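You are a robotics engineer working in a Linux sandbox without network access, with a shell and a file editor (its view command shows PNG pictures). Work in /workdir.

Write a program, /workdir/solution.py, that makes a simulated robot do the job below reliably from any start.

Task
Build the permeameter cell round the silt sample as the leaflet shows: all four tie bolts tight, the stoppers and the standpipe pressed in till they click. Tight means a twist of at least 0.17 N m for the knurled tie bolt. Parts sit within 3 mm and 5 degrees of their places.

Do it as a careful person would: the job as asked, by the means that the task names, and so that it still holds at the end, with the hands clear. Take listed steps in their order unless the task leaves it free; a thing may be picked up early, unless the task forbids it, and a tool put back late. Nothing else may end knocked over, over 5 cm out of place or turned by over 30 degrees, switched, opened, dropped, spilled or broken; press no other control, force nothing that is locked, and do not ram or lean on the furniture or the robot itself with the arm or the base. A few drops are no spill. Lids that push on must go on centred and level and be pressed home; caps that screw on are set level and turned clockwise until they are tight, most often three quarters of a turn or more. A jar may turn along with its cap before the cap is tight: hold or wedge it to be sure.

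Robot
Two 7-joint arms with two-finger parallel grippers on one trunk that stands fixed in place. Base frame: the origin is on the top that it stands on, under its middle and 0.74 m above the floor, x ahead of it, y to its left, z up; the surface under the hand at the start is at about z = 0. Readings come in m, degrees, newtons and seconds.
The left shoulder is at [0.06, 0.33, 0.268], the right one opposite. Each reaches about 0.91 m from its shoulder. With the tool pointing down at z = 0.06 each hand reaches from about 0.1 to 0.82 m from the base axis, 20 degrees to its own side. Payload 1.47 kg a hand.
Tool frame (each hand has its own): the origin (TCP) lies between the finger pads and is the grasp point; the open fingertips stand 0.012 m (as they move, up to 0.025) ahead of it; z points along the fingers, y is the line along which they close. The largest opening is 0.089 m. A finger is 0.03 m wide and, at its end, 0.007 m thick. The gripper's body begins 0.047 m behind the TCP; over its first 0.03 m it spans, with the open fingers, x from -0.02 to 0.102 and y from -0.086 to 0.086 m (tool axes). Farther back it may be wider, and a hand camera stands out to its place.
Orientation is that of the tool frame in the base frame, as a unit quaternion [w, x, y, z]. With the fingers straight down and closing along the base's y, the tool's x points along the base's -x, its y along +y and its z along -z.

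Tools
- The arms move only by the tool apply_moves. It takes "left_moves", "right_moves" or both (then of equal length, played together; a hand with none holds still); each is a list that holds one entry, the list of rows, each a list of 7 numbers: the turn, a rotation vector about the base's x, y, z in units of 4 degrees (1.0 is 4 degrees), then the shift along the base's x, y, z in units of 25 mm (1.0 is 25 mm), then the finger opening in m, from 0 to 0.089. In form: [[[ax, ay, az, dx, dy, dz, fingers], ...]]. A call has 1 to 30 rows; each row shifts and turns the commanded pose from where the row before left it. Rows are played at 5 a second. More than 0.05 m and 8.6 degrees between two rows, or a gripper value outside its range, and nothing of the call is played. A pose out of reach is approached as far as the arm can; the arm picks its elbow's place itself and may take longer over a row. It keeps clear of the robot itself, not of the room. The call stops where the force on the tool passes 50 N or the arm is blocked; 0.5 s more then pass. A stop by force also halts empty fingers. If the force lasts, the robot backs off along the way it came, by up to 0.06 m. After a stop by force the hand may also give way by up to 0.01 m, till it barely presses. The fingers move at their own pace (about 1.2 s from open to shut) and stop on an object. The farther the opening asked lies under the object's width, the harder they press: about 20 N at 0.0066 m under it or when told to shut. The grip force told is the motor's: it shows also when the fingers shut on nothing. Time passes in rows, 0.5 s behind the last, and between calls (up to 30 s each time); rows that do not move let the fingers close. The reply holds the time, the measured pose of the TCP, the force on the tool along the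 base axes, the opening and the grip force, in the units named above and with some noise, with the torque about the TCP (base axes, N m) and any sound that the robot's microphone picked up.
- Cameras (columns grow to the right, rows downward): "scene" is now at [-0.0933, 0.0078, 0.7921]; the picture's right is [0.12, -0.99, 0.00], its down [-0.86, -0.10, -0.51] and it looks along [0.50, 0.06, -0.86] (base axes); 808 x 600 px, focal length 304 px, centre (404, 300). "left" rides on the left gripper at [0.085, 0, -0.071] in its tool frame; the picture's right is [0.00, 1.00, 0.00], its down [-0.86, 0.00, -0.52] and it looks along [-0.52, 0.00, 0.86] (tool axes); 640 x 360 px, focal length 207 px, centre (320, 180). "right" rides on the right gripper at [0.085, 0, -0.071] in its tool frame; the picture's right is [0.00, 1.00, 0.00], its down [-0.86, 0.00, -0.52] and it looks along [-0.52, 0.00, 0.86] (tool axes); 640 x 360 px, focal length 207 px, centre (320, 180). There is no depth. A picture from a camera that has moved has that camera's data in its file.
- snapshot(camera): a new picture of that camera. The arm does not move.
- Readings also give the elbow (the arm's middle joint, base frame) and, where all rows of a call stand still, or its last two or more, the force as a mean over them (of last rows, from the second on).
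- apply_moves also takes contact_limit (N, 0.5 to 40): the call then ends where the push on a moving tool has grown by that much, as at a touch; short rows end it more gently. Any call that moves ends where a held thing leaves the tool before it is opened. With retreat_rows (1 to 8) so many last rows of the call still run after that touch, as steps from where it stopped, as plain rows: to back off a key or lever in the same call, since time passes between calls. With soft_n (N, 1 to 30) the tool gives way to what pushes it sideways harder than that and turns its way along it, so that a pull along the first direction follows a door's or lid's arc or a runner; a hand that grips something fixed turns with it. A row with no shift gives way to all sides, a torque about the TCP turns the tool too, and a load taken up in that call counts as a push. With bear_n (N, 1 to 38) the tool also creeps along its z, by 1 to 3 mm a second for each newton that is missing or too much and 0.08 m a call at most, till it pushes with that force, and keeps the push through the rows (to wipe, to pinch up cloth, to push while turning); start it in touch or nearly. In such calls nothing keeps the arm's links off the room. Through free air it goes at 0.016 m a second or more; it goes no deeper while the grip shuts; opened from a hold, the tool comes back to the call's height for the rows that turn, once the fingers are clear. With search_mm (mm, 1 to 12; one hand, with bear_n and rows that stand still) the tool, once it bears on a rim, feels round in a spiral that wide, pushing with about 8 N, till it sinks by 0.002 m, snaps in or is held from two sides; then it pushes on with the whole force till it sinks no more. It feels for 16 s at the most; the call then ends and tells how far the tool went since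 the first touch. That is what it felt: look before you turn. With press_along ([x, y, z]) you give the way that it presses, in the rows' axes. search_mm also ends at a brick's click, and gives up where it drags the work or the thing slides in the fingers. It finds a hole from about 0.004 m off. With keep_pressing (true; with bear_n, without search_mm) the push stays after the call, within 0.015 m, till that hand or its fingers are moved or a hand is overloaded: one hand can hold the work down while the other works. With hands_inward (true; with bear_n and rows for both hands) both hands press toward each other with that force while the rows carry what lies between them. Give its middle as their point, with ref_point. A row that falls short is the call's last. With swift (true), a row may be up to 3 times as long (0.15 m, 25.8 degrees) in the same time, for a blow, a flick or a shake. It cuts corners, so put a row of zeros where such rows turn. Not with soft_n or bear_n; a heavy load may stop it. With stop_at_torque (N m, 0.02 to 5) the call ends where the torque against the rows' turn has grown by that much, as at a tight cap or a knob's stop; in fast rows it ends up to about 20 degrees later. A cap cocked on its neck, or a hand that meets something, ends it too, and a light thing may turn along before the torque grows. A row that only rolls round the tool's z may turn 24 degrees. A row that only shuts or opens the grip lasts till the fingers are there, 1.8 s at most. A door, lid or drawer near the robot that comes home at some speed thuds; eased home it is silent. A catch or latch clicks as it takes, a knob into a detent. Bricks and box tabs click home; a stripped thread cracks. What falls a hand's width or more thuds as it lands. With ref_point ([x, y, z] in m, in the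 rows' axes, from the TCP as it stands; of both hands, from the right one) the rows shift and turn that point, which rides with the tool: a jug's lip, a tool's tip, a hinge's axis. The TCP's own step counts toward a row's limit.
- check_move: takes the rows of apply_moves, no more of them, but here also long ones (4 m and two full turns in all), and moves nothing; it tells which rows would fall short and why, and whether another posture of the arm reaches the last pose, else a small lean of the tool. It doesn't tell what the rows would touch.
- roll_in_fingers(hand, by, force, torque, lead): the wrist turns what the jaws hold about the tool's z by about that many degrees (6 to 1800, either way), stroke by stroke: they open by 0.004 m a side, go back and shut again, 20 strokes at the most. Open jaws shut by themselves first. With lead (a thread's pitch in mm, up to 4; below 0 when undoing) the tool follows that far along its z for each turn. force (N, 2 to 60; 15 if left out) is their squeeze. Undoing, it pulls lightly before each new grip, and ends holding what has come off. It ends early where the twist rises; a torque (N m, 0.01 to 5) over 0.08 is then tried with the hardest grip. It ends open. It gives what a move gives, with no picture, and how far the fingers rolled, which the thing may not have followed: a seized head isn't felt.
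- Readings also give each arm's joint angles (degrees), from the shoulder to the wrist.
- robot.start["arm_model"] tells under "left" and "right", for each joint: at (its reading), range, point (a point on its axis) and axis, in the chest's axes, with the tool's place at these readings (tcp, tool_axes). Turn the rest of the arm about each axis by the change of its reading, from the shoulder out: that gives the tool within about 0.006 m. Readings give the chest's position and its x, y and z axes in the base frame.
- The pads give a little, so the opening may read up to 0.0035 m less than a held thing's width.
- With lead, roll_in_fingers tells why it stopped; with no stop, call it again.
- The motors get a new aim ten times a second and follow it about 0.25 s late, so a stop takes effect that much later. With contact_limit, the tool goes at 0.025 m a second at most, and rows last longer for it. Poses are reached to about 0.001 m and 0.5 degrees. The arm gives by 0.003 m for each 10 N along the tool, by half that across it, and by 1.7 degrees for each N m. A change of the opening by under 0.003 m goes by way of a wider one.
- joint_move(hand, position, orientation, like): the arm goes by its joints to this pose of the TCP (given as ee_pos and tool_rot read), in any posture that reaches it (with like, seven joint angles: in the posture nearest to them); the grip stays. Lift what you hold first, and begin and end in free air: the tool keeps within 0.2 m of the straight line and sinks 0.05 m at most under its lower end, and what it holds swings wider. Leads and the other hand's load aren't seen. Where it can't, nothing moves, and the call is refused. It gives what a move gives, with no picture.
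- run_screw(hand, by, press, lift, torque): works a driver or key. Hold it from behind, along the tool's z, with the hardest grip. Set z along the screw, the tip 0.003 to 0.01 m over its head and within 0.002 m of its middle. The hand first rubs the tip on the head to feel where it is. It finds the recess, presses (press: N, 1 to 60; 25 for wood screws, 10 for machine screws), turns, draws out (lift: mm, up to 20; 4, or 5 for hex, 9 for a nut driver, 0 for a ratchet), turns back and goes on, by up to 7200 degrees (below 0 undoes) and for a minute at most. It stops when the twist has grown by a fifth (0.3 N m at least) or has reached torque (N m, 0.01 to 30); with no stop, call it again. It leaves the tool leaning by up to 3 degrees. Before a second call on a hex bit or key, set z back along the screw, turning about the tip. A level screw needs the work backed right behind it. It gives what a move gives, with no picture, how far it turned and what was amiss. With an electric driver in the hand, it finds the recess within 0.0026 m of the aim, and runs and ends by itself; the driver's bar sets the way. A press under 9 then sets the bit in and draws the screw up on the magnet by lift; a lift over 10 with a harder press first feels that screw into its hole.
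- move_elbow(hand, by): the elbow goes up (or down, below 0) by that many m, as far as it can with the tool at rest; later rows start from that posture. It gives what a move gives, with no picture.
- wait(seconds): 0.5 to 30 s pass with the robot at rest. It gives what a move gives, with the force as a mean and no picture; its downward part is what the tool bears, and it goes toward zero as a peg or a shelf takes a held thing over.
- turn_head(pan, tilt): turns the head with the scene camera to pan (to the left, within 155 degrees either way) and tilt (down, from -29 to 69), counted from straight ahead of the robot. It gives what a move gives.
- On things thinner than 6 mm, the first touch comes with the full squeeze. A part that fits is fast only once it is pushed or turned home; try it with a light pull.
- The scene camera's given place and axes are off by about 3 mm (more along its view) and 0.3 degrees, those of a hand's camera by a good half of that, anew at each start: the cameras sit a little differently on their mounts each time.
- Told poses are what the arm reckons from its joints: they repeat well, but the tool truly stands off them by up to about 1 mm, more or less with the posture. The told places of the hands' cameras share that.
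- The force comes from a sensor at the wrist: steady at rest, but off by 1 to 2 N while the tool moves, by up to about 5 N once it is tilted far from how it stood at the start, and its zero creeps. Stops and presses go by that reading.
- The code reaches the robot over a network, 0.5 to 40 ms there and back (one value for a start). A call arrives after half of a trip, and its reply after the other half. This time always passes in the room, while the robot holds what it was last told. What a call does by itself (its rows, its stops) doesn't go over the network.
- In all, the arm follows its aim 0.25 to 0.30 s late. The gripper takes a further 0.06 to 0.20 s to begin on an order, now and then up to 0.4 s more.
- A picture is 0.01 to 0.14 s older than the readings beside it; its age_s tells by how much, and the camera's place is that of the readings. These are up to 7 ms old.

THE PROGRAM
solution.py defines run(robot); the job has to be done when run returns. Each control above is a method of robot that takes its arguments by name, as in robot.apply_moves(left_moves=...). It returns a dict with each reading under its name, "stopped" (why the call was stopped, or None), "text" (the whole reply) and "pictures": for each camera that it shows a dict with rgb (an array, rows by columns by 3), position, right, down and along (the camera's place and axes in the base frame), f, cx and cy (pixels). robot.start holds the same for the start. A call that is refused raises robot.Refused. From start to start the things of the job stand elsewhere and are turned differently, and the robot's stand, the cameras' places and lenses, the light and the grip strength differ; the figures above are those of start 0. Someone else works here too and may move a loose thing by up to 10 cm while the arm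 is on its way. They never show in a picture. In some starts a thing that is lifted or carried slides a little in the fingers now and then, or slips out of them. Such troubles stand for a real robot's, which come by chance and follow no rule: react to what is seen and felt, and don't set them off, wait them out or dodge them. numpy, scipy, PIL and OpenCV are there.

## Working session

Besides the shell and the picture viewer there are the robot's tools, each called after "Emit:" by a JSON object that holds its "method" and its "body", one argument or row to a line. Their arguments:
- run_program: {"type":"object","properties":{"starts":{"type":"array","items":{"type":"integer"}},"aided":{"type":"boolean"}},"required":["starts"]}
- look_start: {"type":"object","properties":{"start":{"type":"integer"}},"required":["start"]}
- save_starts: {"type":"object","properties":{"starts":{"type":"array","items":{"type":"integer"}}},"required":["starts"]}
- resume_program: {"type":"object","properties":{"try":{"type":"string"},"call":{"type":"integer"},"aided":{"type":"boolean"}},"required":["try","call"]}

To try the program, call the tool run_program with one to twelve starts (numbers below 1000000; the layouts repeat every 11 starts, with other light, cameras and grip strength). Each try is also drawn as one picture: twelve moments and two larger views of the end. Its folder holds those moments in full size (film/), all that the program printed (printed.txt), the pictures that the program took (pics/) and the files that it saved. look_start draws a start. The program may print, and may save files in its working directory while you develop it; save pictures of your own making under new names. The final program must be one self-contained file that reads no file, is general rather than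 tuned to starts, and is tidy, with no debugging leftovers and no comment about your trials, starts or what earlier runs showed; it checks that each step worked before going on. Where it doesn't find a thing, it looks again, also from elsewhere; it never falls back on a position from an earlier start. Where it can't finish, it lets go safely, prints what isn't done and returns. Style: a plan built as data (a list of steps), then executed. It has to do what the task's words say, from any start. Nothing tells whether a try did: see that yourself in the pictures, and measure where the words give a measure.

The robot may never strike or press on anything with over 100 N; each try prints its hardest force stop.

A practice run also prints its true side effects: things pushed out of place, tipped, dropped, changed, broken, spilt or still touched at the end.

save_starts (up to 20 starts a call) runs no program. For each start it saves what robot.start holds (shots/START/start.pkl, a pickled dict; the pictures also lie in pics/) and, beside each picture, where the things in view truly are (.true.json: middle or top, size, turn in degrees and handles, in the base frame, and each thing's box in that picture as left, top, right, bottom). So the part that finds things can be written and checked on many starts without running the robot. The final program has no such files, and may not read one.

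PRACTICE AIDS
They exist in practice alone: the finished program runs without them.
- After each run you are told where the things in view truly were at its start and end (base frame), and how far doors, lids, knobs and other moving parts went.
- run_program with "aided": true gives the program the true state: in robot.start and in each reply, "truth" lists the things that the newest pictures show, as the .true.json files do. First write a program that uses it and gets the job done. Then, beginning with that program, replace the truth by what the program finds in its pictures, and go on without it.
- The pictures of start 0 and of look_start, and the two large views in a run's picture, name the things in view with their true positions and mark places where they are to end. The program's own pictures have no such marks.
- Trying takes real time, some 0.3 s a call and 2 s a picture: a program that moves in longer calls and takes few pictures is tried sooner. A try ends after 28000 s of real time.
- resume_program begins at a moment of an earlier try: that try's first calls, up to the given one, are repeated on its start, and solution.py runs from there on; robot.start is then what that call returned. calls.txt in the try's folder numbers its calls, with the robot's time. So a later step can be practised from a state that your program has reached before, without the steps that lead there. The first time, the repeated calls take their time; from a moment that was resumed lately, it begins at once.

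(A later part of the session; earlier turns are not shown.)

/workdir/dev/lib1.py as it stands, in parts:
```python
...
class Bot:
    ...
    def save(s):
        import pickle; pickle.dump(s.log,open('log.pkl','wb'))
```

View /tmp/m.png

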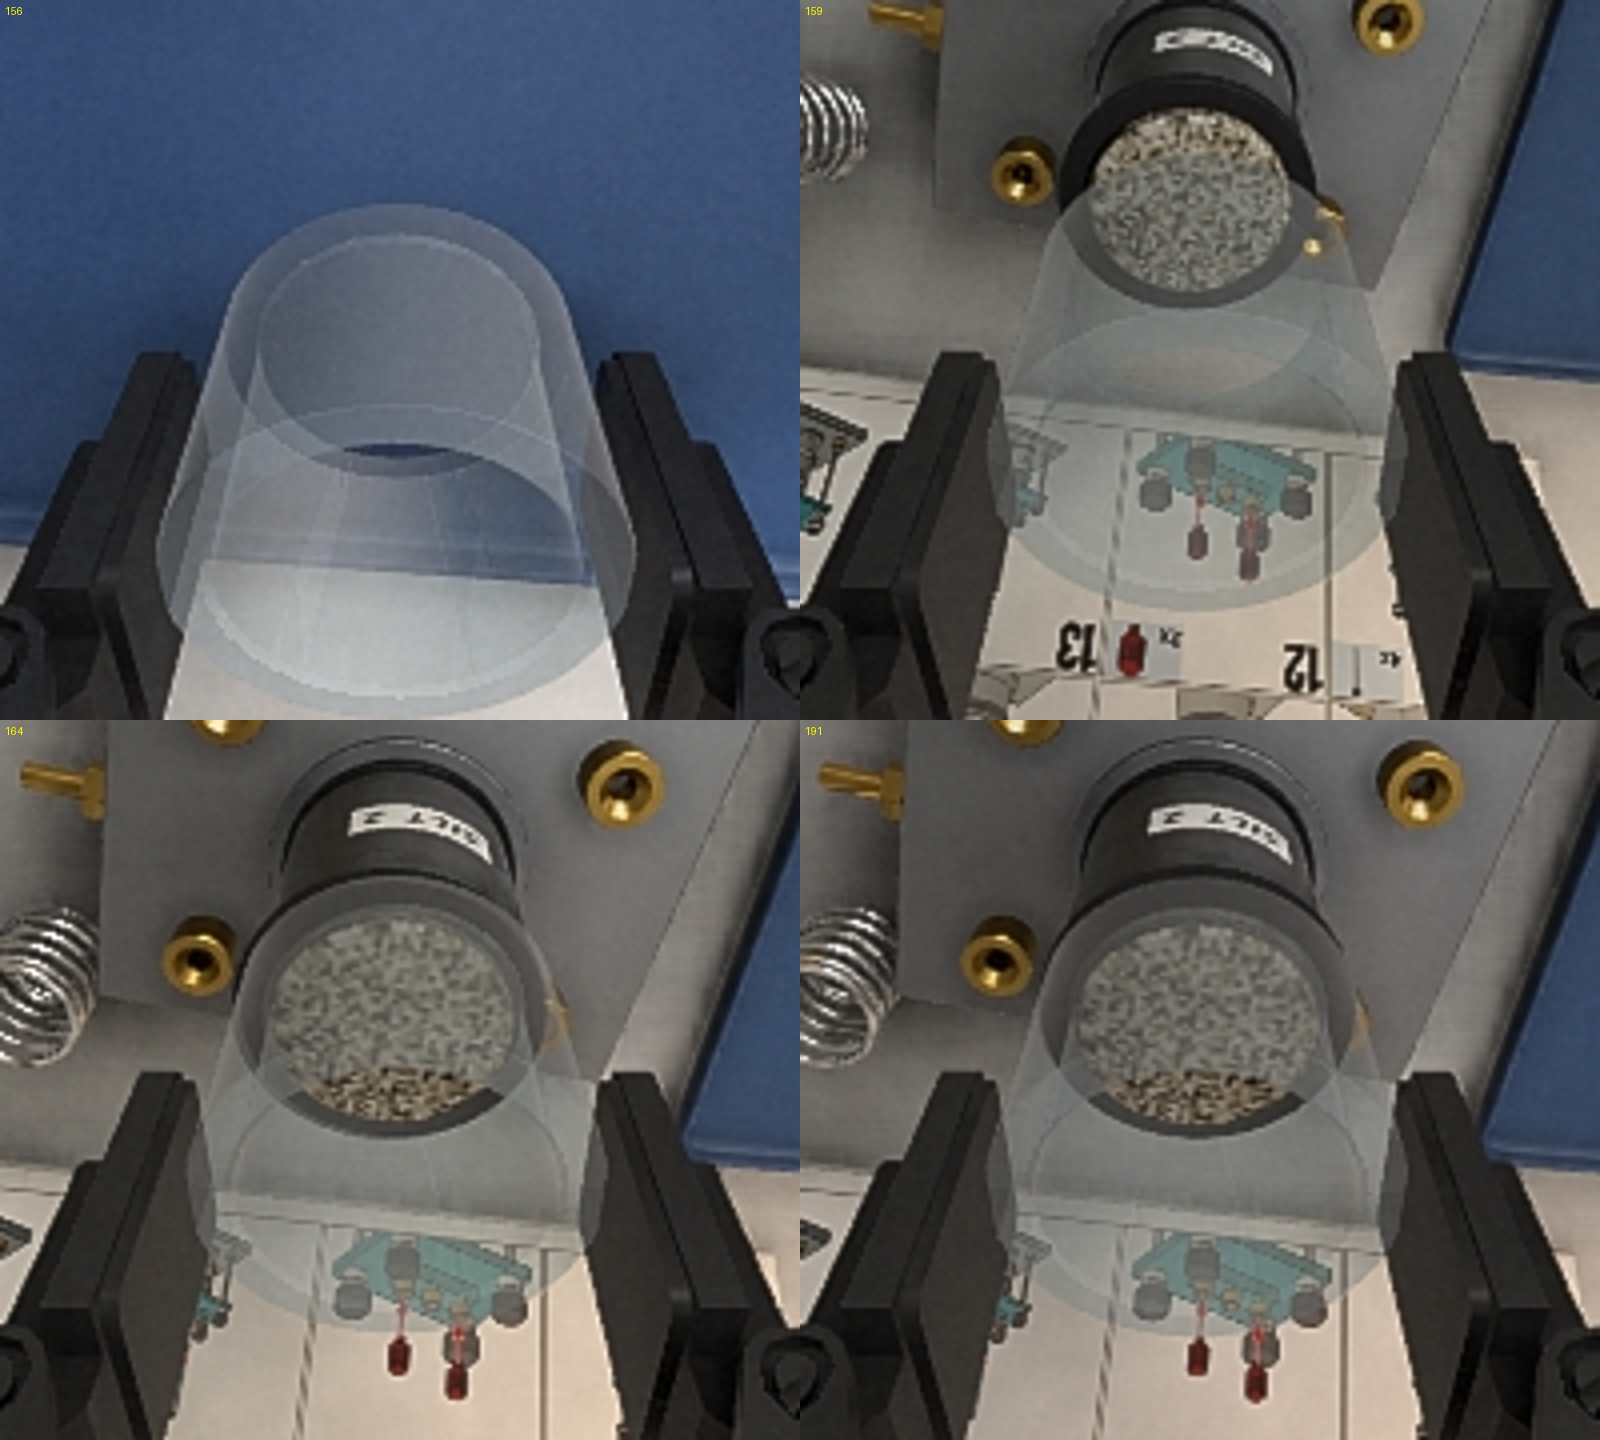

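```bash
cd /workdir/runs; for f in */trace.txt; do awk -v f=$f '/STEP/{s=$0} /slid/{v=$NF+0; if (v>1.8) print f, s, "|", $0}' $f; done | cut -c1-150 | head -80; ls -d */trace.txt | wc -l; cd ../dev; grep -n "def calibrate" -A32 p1_vision.py; grep -n "^def fit" -A62 p1_vision.py
```

```text
019_start30/trace.txt    # STEP stand the spring |    # slid 4.0
019_start31/trace.txt    # STEP stand the spring |    # slid 4.0
021_start22/trace.txt    # STEP stand the spring |    # slid 1.9
021_start30/trace.txt    # STEP stand the spring |    # slid 3.5
021_start30/trace.txt    # STEP put in bolt 1 |    # slid 11.0
022_start45/trace.txt    # STEP put on the collar |    # slid 3.1
022_start46/trace.txt    # STEP lay the lower stone |    # slid 3.2
022_start46/trace.txt    # STEP stand the spring |    # slid 3.3
022_start46/trace.txt    # STEP set in bush 2 |    # slid 1.9
022_start46/trace.txt    # STEP put in bolt 3 |    # slid 2.0
022_start48/trace.txt    # STEP stand the spring |    # slid 2.4
022_start49/trace.txt    # STEP stand the spring |    # slid 2.7
022_start55/trace.txt    # STEP put on the head plate |    # slid 6.1
023_start63/trace.txt    # STEP stand the spring |    # slid 2.9
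023_start65/trace.txt    # STEP stand the spring |    # slid 10.4
023_start66/trace.txt    # STEP stand the spring |    # slid 2.6
025_start1006/trace.txt    # STEP lay the upper stone |    # slid 2.5
025_start1006/trace.txt    # STEP put on the head plate |    # slid 3.3
70
637:def calibrate(views):
638-    """The camera's mount and the base's pose that agree best with views of the base from several sides."""
639-    fits = [find_base(view) for view in views]
640-    if not all(fits):
641-        raise Trouble("the base does not show in every view")
642-    first = fits[0].pose
643-    poses = [fit([v], BASE, facing(f.pose, first), (20, 20, 5, 20, 0, 0)).pose for v, f in zip(views, fits)]
644-    matches = [match_outline(v, BASE, pose, 1.5) for v, pose in zip(views, poses)]
645-    spread = np.array([2, 2, 4, 0.2, 0.2, 0.2])
646-
647-    def residuals(x):
648-        for view in views:
649-            view.set_mount(x[:6])
650-        pose = pose_at(x[6], x[7], 0, x[8])
651-        return np.concatenate([misses(v, pose, m) * m[3] for v, m in zip(views, matches)] + [2.0 * x[:6] / spread])
652-
653-    best = least_squares(residuals, np.r_[np.zeros(6), first[:2, 3], yaw_of(first)], loss="soft_l1", f_scale=0.5).x
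654-    base = pose_at(best[6], best[7], 0, best[8])
655-    if np.median(abs(residuals(best))) > 0.5 or any(apart(fit([v], BASE, base, TURNING).pose, base) > 1 for v in views):
656-        raise Trouble("the views of the base do not agree")
657-    return best[:6], base
658-
659-
660-def evidence(views, part, pose, blocks):
661-    """How well the views bear out a part at a pose, from 0 to 1, and its pose by their mean."""
662-    scores, weights, places = [], [], []
663-    for view in views:
664-        found = fit([view], part, pose, (2, 2, 0.15, 2 * (part is HEAD), 0, 0), blocks, (2.0, 1.5))
665-        if found.seen > 0.3:
666-            scores.append(found.match * (apart(found.pose, pose) < 5) * view.shows_colour(part, found.pose, blocks))
667-            weights.append(found.seen / np.linalg.norm(view.eye - pose[:3, 3]) ** 2)
668-            places.append(found.pose[:2, 3])
669-    if not np.any(scores):
468:def fit(views, part, guess, spread, blocks=(), windows=(3.0, 2.0, 1.5), pivot=0.0):
469-    """Moves a guessed pose till the part's outline lies on the pictures' edges.
470-
471-    spread is how far each of the six numbers may be off, in the guess's frame and about a
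472-    point that lies pivot up the part's axis.
473-    """
474-    spread = np.array(spread, float)
475-    free, change = np.flatnonzero(spread), np.zeros(6)
476-
477-    def posed(numbers):
478-        return guess @ pose_at(z=pivot) @ pose_at(*numbers) @ pose_at(z=-pivot)
479-
480-    def missed(numbers):
481-        return np.concatenate([misses(view, posed(numbers), m) for view, m in matches])
482-
483-    for window in windows:
484-        matches = [(view, m) for view in views if (m := match_outline(view, part, posed(change), window, blocks))]
485-        if not matches:
486-            return Fit(guess, 0.0, 0.0)
487-        miss, strength = missed(change), np.concatenate([m[3] for _, m in matches])
488-        slopes = np.stack([missed(change + 0.1 * np.eye(6)[k]) - miss for k in free], 1) / 0.1
489-        step, prior = np.zeros(len(free)), (0.8 / spread[free]) ** 2
490-        for scale in np.geomspace(window, 0.4, 6):
491-            weight = strength / (1 + ((miss + slopes @ step) / scale) ** 2)
492-            step = -np.linalg.solve(slopes.T @ (weight[:, None] * slopes) + np.diag(prior),
493-                                    slopes.T @ (weight * miss) + prior * change[free])
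494-        change[free] += step
495-    match = np.mean(strength * (abs(miss + slopes @ step) < 0.9))
496-    return Fit(posed(change), float(match), sum(m[4] for _, m in matches) / len(views))
497-
498-
499-def slide_of(view, part, pose):
500-    """How far below a pose a held part shows."""
501-    fits = [fit([view], part, pose @ pose_at(z=-down), (0.25, 0.25, 1.5, 0, 0, 0), windows=(2.0, 1.5)) for down in (0, 3, 6, 9)]
502-    best = max(fits, key=lambda f: f.match + 0.13 * (f is fits[0]))
503-    return -(inverse(pose) @ best.pose)[2, 3]
504-
505-
506-def find_round(view, part, places, most=6):
507-    """Which of some places a round part may stand at, as fits, best first."""
508-    places = places[view.in_frame(view.project(places + [0, 0, part.height / 2]))]
509-    share = np.ones(len(places))
510-    if part.colour and len(places):
511-        mask = view.mask(part.colour)
512-        places = places[view.read(view.project(places[:, None] + part.face[::4]), mask).mean(1) > 0.45]
513-        if len(places):
514-            share = view.read(view.project(places[:, None] + part.face), mask).mean(1)
515-    if not len(places):
516-        return []
517-    score, to_eye = np.zeros(len(places)), view.eye - places
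518-    distance = np.hypot(to_eye[:, 0], to_eye[:, 1])
519-    band = (distance // 25).astype(int)
520-    for k in np.unique(band):
521-        these = band == k
522-        samples = part.samples((25 * k + 12.5, 0, to_eye[0, 2]))[::2]
523-        ahead = to_eye[these] * [1, 1, 0] / np.maximum(distance[these, None], 1e-6)
524-        axes = np.stack([ahead, np.cross([0, 0, 1], ahead), np.tile([0, 0, 1.0], (len(ahead), 1))], 1)
525-        score[these] = view.agreement(places[these, None] + samples[:, :3] @ axes, samples[:, 3:6] @ axes,
526-                                      samples[:, 6:]).mean(1) * share[these]
527-    fits = []
528-    while len(fits) < most and score.max() > 0.12:
529-        place = places[np.argmax(score)]
530-        score[np.linalg.norm(places - place, axis=1) < 1.2 * part.radius] = 0
```

```bash
cd /workdir/runs/026_start2000; ls pics | grep png | head -30 | tr '\n' ' '; python - <<'E'
from PIL import Image, ImageDraw
import glob
fs=sorted(glob.glob('pics/*_right.png')+glob.glob('pics/*_left.png'))[2:14]
W=Image.new('RGB',(640*3,360*4))
for k,f in enumerate(fs):
    im=Image.open(f).convert('RGB'); ImageDraw.Draw(im).text((5,5),f,fill='yellow')
    W.paste(im,(640*(k%3),360*(k//3)))
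W.save('/tmp/m.png')
E
cat ../../dev/t_v.py
```

```text
000_left.png 000_right.png 000_scene.png 009_right.png 011_right.png 014_right.png 021_scene.png 022_right.png 023_left.png 028_right.png 030_right.png 033_right.png 040_scene.png 041_right.png 042_left.png 049_right.png 052_right.png 055_right.png 062_scene.png 063_right.png 064_left.png 069_right.png 071_right.png 074_right.png 081_scene.png 082_right.png 083_left.png 090_right.png 093_right.png 095_right.png import pickle,re,sys,time
exec(open('p1_vision.py').read()+open('p2_arm.py').read()+open('p3_job.py').read())
from geo import sheet
np.set_printoptions(precision=2,suppress=True,linewidth=160)
def note(*a): pass
def nums(s): return np.array([float(x) for x in re.findall(r'-?\d+\.?\d*(?:e-?\d+)?',s.replace('float64','').replace('float32',''))])
def views_of(run):
    T=open(f'../runs/{run}/trace.txt').read().split('\n'); D=pickle.load(open(f'../runs/{run}/log.pkl','rb')); V={}; last={}
    M={s:nums([l for l in T if 'calibrated '+s in l][-1]) for s in SIDES}
    for n,name,kw,r in D['log']:
        if name=='snapshot' and kw['camera'] in SIDES:
            s=kw['camera']; V[n]=(r['pictures'][s],M[s][:6],last,s,r.get('truth'))
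        elif name!='snapshot': last=r
    def view(n):
        p,m,r,s,t=V[n]; a=Arm.__new__(Arm); a.reply,a.side=r,s
        v=View(p,m,[f.moved(a.pose) for f in fingers(a.width)]); v.truth=t; v.hand=a.pose; return v
    return view,sorted(V),pose_at(*M['left'][6:10])
def crop(v,c,half=60,z=4):
    u,w=v.project(np.array(c,float)); im=np.asarray(v.picture['rgb'])
    return cv2.resize(cv2.getRectSubPix(im,(2*half,2*half),(float(u),float(w))),None,fx=z,fy=z,interpolation=cv2.INTER_CUBIC)
```

View /tmp/m.png

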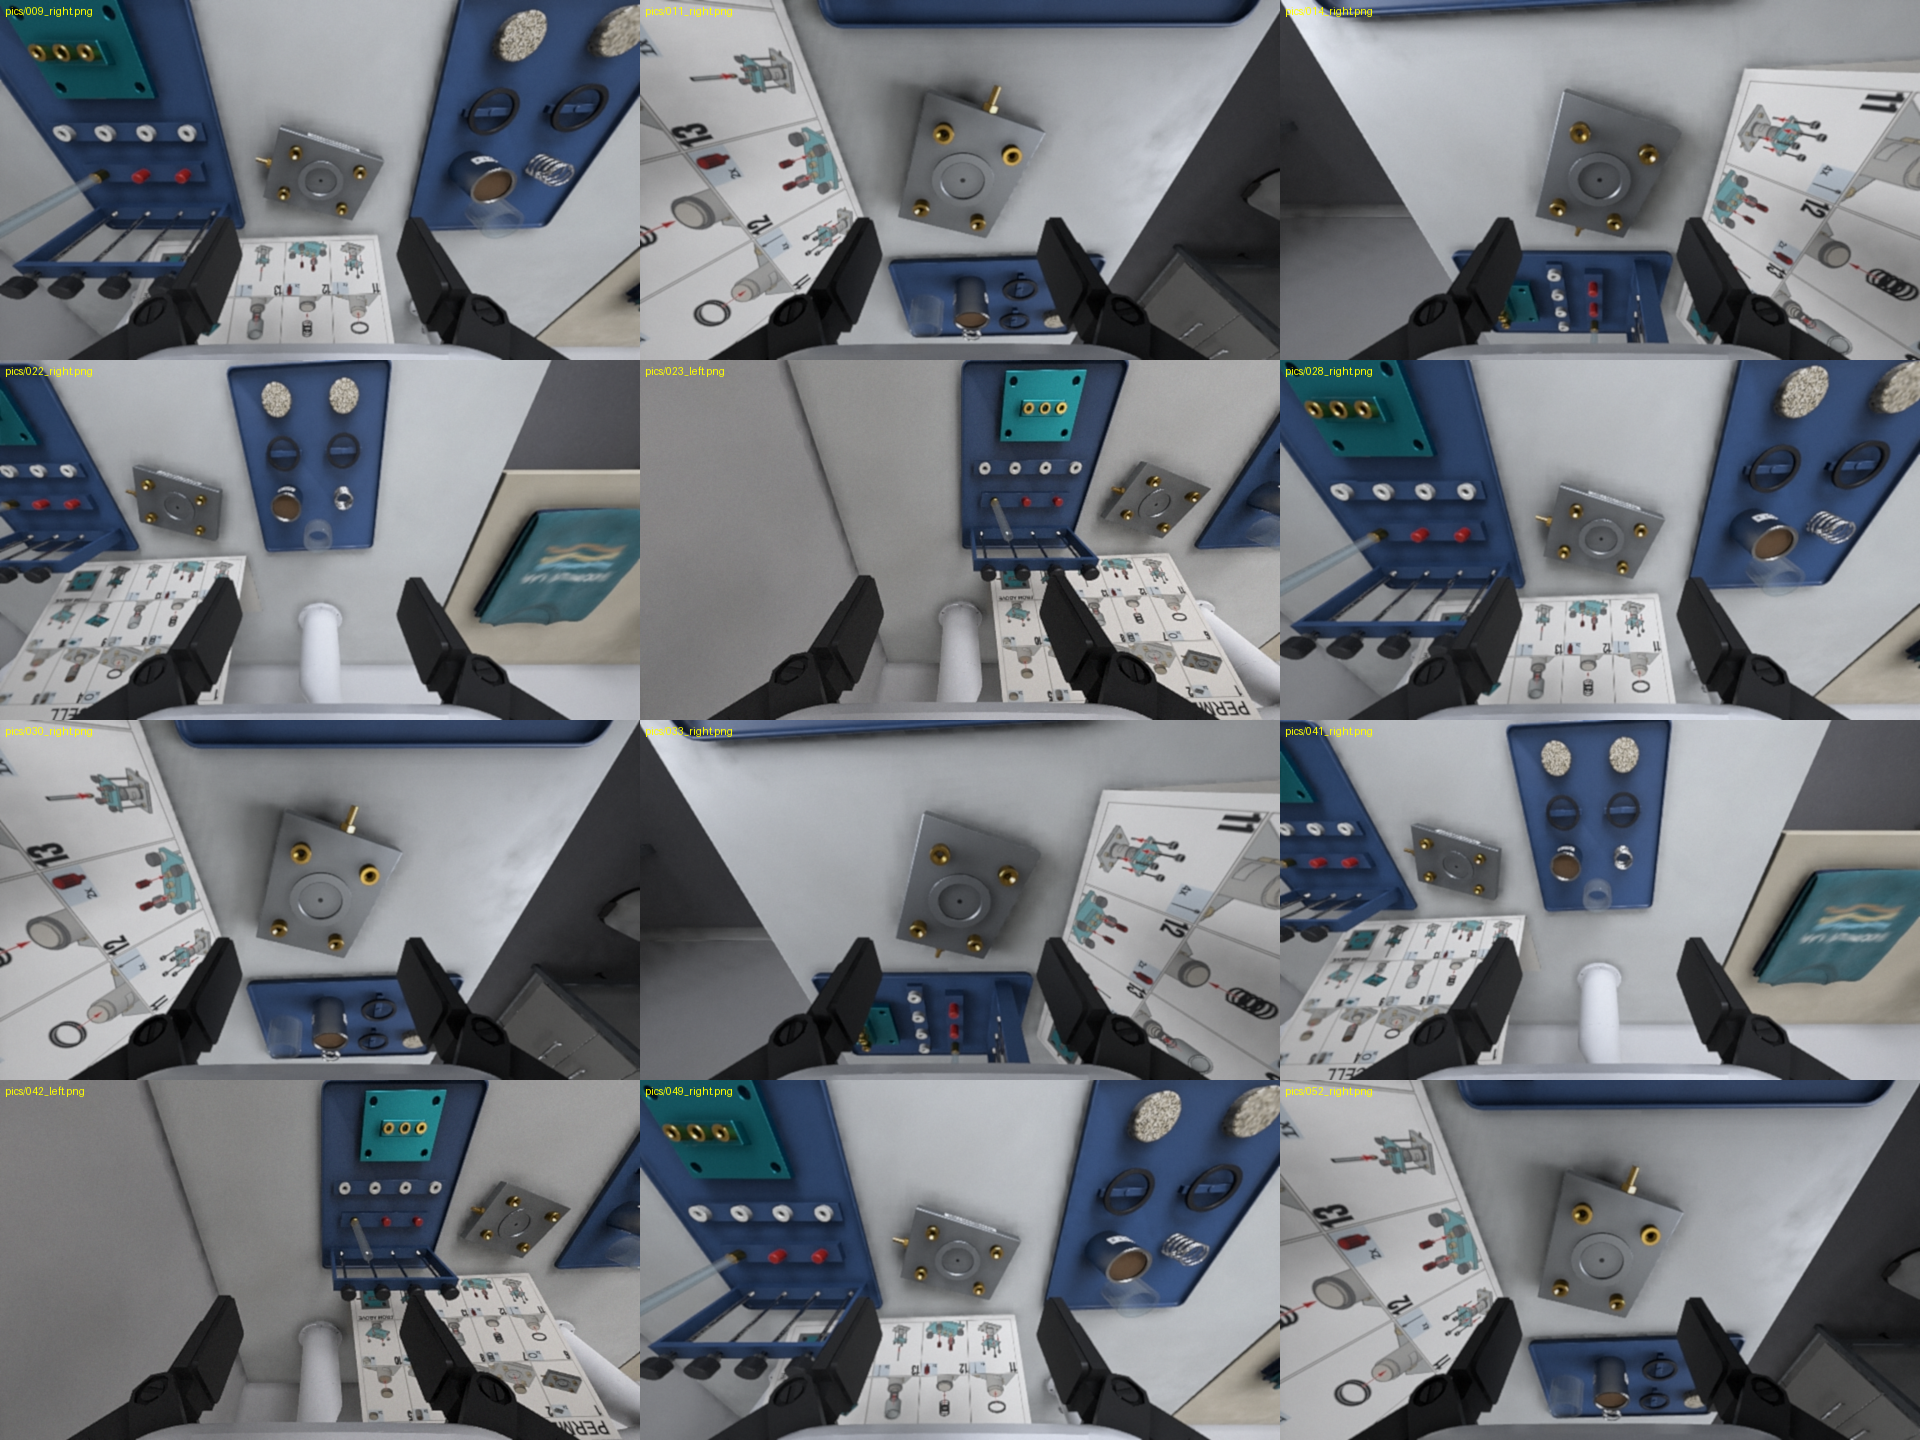

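```bash
cd /workdir/dev; grep -n "^class View" -A100 p1_vision.py | head -150; grep -n "def find_base" -A42 p1_vision.py; grep -n "def match_outline" -A45 p1_vision.py; grep -n "def base_outline" -A25 p1_vision.py
```

```text
305:class View:
306-    """A picture, white-balanced, with its camera; mount corrects the camera's told place."""
307-
308-    def __init__(self, picture, mount=np.zeros(6), blocks=()):
309-        self.picture, self.blocks = picture, list(blocks)
310-        self.focal, self.centre = picture["f"], np.array([picture["cx"], picture["cy"]])
311-        self.set_mount(mount)
312-        rgb = np.asarray(picture["rgb"], np.float32)
313-        some = rgb[::4, ::4].reshape(-1, 3)
314-        pale = some[(np.ptp(some, axis=1) < 0.22 * some.max(1)) & (some.max(1) < 250) & (some.min(1) > 90)]
315-        cast = np.median(pale / pale.mean(1, keepdims=True), axis=0) if len(pale) > 50 else np.ones(3)
316-        grey, speck = rgb.mean(2), cv2.getStructuringElement(cv2.MORPH_ELLIPSE, (5, 5))
317-        roughness = cv2.morphologyEx(grey, cv2.MORPH_CLOSE, speck) - cv2.morphologyEx(grey, cv2.MORPH_OPEN, speck)
318-        self.image = np.dstack([rgb / cast.astype(np.float32), np.minimum(1.5 * roughness, 50)])
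319-        self.white = float(np.percentile(some.mean(1), 92))
320-
321-    def set_mount(self, mount):
322-        told = np.array([self.picture[k] for k in ("right", "down", "along")], float)
323-        self.eye = 1000 * np.asarray(self.picture["position"], float) + mount[:3] @ told
324-        self.axes = Rotation.from_rotvec(mount[3:], degrees=True).as_matrix().T @ told
325-
326-    def project(self, points):
327-        p = (points - self.eye) @ self.axes.T
328-        return p[..., :2] / np.maximum(p[..., 2:], 1.0) * self.focal + self.centre
329-
330-    def on_level(self, pixels, z):
331-        """The points at height z that the pixels show; nan where they look upward."""
332-        flat = (np.asarray(pixels, float) - self.centre) / self.focal
333-        rays = np.concatenate([flat, np.ones_like(flat[..., :1])], -1) @ self.axes
334-        return self.eye + rays * (z - self.eye[2]) / np.where(rays[..., 2:] < -0.05, rays[..., 2:], np.nan)
335-
336-    def read(self, pixels, image=None):
337-        image = self.image if image is None else image
338-        flat = pixels.reshape(-1, 2).astype(np.float32) - 0.5
339-        padded = np.pad(flat, ((0, -len(flat) % 1024), (0, 0))).reshape(-1, 1024, 2)
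340-        values = cv2.remap(image, padded, None, cv2.INTER_LINEAR, borderMode=cv2.BORDER_REPLICATE)
341-        return values.reshape(-1, *image.shape[2:])[:len(flat)].reshape(*pixels.shape[:-1], *image.shape[2:])
342-
343-    def in_frame(self, pixels):
344-        return ((pixels > 3) & (pixels < np.array(self.image.shape[1::-1]) - 3)).all(-1)
345-
346-    def sees(self, points, blocks=()):
347-        """Which points are in the picture and behind neither the fingers nor the given solids."""
348-        seen = self.in_frame(self.project(points))
349-        rays = self.eye - points
350-        rays /= np.linalg.norm(rays, axis=1, keepdims=True)
351-        steps = np.arange(2.0, np.linalg.norm(self.eye - points, axis=1).max() - 30, 3.0)
352-        way = points[:, None] + steps[:, None] * rays[:, None]
353-        for block in [*self.blocks, *blocks]:
354-            seen &= block.gap(way).min(1, initial=np.inf) > 0.3
355-        return seen
356-
357-    @lru_cache(12)
358-    def mask(self, colour):
359-        """The pixels of a class of colour."""
360-        r, g, b, _ = np.moveaxis(cv2.GaussianBlur(self.image, (0, 0), 1.5 if colour == "stone" else 0.6), 2, 0) + 2
361-        light, warmth = (r + g + b) / 3 / self.white, (r - b) / (r + b)
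362-        tests = {
363-            "brass": lambda: (warmth > 0.2) & (g > 0.6 * r) & (g - b > 0.8 * (r - g)),
364-            "warm": lambda: (warmth > 0.04) & (g > 0.6 * r),
365-            "stone": lambda: (warmth > 0.025) & (warmth < 0.22) & (light > 0.4),
366-            "silt": lambda: (warmth > 0.14) & (g > 0.55 * r) & (g - b < 1.4 * (r - g)) & (light < 0.75),
367-            "black": lambda: (light < 0.42) & (abs(warmth) < 0.17) & (abs(r - g) < 0.2 * g),
368-            "white": lambda: (light > 0.6) & (abs(warmth) < 0.12),
369-            "red": lambda: (r > 1.6 * g) & (r > 1.5 * b),
370-            "teal": lambda: (g > 1.45 * r) & (g > 0.85 * b),
371-            "blue": lambda: (warmth < -0.17) & (b > 1.2 * g),
372-        }
373-        return tests[colour]().astype(np.float32)
374-
375-    @lru_cache(6)
376-    def trays(self):
377-        """The pixels within the outlines of the blue trays."""
378-        filled = np.zeros(self.image.shape[:2], np.float32)
379-        for contour in cv2.findContours(self.mask("blue").astype(np.uint8), cv2.RETR_EXTERNAL, cv2.CHAIN_APPROX_SIMPLE)[0]:
380-            if cv2.contourArea(contour) > 1500:
381-                cv2.fillConvexPoly(filled, cv2.convexHull(contour), 1.0)
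382-        return filled
383-
384-    def shows_colour(self, part, pose, blocks=()):
385-        """The share of the part's face that has its colour."""
386-        if part.colour is None:
387-            return 1.0
388-        points = apply(pose, part.face)
389-        points = points[self.sees(points, blocks)]
390-        return float(self.read(self.project(points), self.mask(part.colour)).mean()) if len(points) else 0.5
391-
392-    def normals(self, points, directions):
393-        """The pixels of outline points, and the outline's outward normals there."""
394-        pixels = self.project(points)
395-        along = self.project(points + 0.1 * directions) - pixels
396-        along /= np.maximum(np.linalg.norm(along, axis=-1, keepdims=True), 1e-9)
397-        return pixels, np.stack([-along[..., 1], along[..., 0]], -1)
398-
399-    def edges(self, pixels, normals, cues, window):
400-        """For each outline point: how far out along its normal an edge lies, and how strong it is."""
401-        steps = np.arange(-window - 2, window + 2.01, 0.25)
402-        sideways = normals[:, None, None, ::-1] * [1, -1] * np.array([-1.0, 0, 1])[:, None]
403-        strips = self.read(pixels[:, None, None] + steps[:, None, None] * normals[:, None, None] + sideways)
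404-        slope = -4 * gaussian_filter1d(strips.mean(2), 2.0, axis=1, order=1)[:, 8:-8]
405-        slope, steps = contrast(slope, cues[:, None]), steps[8:-8]
611:def find_base(view, blocks=()):
612-    """The base, told by its four brass sockets; None if it does not show."""
613-    centres = [o.mean(0) for o in blobs(view, "brass", 27, 60) if cv2.contourArea(o) < 900]
614-    guesses = []
615-    for a, b in combinations(centres, 2):
616-        if abs(np.linalg.norm(b - a) - 2 * np.hypot(*CORNERS[0])) < 8:
617-            for x, y in CORNERS[1:3]:
618-                guess = pose_at(*(a + b) / 2, 0, bearing(b - a) - bearing((x, y)))
619-                sockets = apply(guess, [(*c, 0) for c in CORNERS])[:, None, :2]
620-                if (np.linalg.norm(sockets - np.array(centres), axis=2).min(1) < 8).sum() >= 3:
621-                    guesses.append(guess)
622-    best = max((fit([view], BASE, g, TURNING, blocks, (4.0, 2.5, 1.5)) for g in guesses), key=lambda f: f.match, default=None)
623-    return best if best and best.match > 0.5 else None
624-
625-
626-def find_head(view, z):
627-    """The head plate, told by its colour, as fits, best first."""
628-    fits = []
629-    for outline in blobs(view, "teal", z + 16, 5000):
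630-        centre, sides, turn = cv2.minAreaRect(outline)
631-        if max(sides) < 170:
632-            guess = pose_at(*centre, z, turn + (90 if sides[0] < sides[1] else 0))
633-            fits.append(fit([view], HEAD, guess, TURNING, windows=(8.0, 5.0, 3.0, 2.0, 1.5)))
634-    return sorted(fits, key=lambda f: -f.match)
635-
636-
637-def calibrate(views):
638-    """The camera's mount and the base's pose that agree best with views of the base from several sides."""
639-    fits = [find_base(view) for view in views]
640-    if not all(fits):
641-        raise Trouble("the base does not show in every view")
642-    first = fits[0].pose
643-    poses = [fit([v], BASE, facing(f.pose, first), (20, 20, 5, 20, 0, 0)).pose for v, f in zip(views, fits)]
644-    matches = [match_outline(v, BASE, pose, 1.5) for v, pose in zip(views, poses)]
645-    spread = np.array([2, 2, 4, 0.2, 0.2, 0.2])
646-
647-    def residuals(x):
648-        for view in views:
649-            view.set_mount(x[:6])
650-        pose = pose_at(x[6], x[7], 0, x[8])
651-        return np.concatenate([misses(v, pose, m) * m[3] for v, m in zip(views, matches)] + [2.0 * x[:6] / spread])
652-
653-    best = least_squares(residuals, np.r_[np.zeros(6), first[:2, 3], yaw_of(first)], loss="soft_l1", f_scale=0.5).x
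450:def match_outline(view, part, pose, window, blocks=()):
451-    """The part's visible outline points, with the edge pixel, normal and weight found for each."""
452-    samples = part.samples(apply(inverse(pose), view.eye))
453-    seen = view.sees(apply(pose, samples[:, :3]), blocks)
454-    samples = samples[seen]
455-    if len(samples) < 6:
456-        return None
457-    pixels, normals = view.normals(apply(pose, samples[:, :3]), samples[:, 3:6] @ pose[:3, :3].T)
458-    offset, strength = view.edges(pixels, normals, samples[:, 6:], window)
459-    weight = np.clip((strength - 1.5) / 4, 0, 1)
460-    return samples[:, :3], pixels + offset[:, None] * normals, normals, weight, seen.mean()
461-
462-
463-def misses(view, pose, matches):
464-    points, pixels, normals = matches[:3]
465-    return ((view.project(apply(pose, points)) - pixels) * normals).sum(1)
466-
467-
468-def fit(views, part, guess, spread, blocks=(), windows=(3.0, 2.0, 1.5), pivot=0.0):
469-    """Moves a guessed pose till the part's outline lies on the pictures' edges.
470-
471-    spread is how far each of the six numbers may be off, in the guess's frame and about a
472-    point that lies pivot up the part's axis.
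473-    """
474-    spread = np.array(spread, float)
475-    free, change = np.flatnonzero(spread), np.zeros(6)
476-
477-    def posed(numbers):
478-        return guess @ pose_at(z=pivot) @ pose_at(*numbers) @ pose_at(z=-pivot)
479-
480-    def missed(numbers):
481-        return np.concatenate([misses(view, posed(numbers), m) for view, m in matches])
482-
483-    for window in windows:
484-        matches = [(view, m) for view in views if (m := match_outline(view, part, posed(change), window, blocks))]
485-        if not matches:
486-            return Fit(guess, 0.0, 0.0)
487-        miss, strength = missed(change), np.concatenate([m[3] for _, m in matches])
488-        slopes = np.stack([missed(change + 0.1 * np.eye(6)[k]) - miss for k in free], 1) / 0.1
489-        step, prior = np.zeros(len(free)), (0.8 / spread[free]) ** 2
490-        for scale in np.geomspace(window, 0.4, 6):
491-            weight = strength / (1 + ((miss + slopes @ step) / scale) ** 2)
492-            step = -np.linalg.solve(slopes.T @ (weight[:, None] * slopes) + np.diag(prior),
493-                                    slopes.T @ (weight * miss) + prior * change[free])
494-        change[free] += step
495-    match = np.mean(strength * (abs(miss + slopes @ step) < 0.9))
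255:def base_outline(eye):
256-    return [edge for x, y in CORNERS for edge in drum(eye, 8.7, 20.5, 32.7, WARM, x, y)]
257-
258-
259-def ring_outline(eye):
260-    return [arc((0, 0, 55.7), 27, ANY)] + bore(eye, 22.8, 52, 55.7, against(WARM))
261-
262-
263-def ring_anywhere(eye):
264-    return drum(eye, 27, 0.3, 55.7, ANY) + bore(eye, 22.8, 52, 55.7, ANY)
265-
266-
267-def collar_outline(eye, cue=LIGHT):
268-    return drum(eye, 29.1, 0, 43.6, cue) + bore(eye, 23, 0, 43.6, cue)
269-
270-
271-def head_outline(eye):
272-    holes = [edge for x, y in CORNERS for edge in bore(eye, 5.6, 4.3, 14.4, TEAL, x, y)]
273-    return slab(eye, 57.4, 45.5, 4.3, 14.4, TEAL) + holes + [arc((k * PORT_PITCH, 0, 35.7), 7.1, WARM) for k in (-1, 0, 1)]
274-
275-
276-BASE = Part("base", base_outline, (solid(0, 20, 75, 58), solid(0, 18, 98, 8),
277-                                   *[solid(20, 33, 9, x=x, y=y) for x, y in CORNERS]), stored_at=0)
278-STONE = Part("porous stone", lambda eye: drum(eye, 22, 0.4, 12.3, WARM), (solid(0, 13, 22),),
279-             "stone", spots(13, 8, 17), width=44, tips=2.5, squeeze=5, feeler=30, reversible=True)
280-GASKET = Part("rubber gasket", lambda eye: drum(eye, 29.1, 0.4, 4.6, DARK) + bore(eye, 22.8, 0.4, 4.6, DARK),
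```

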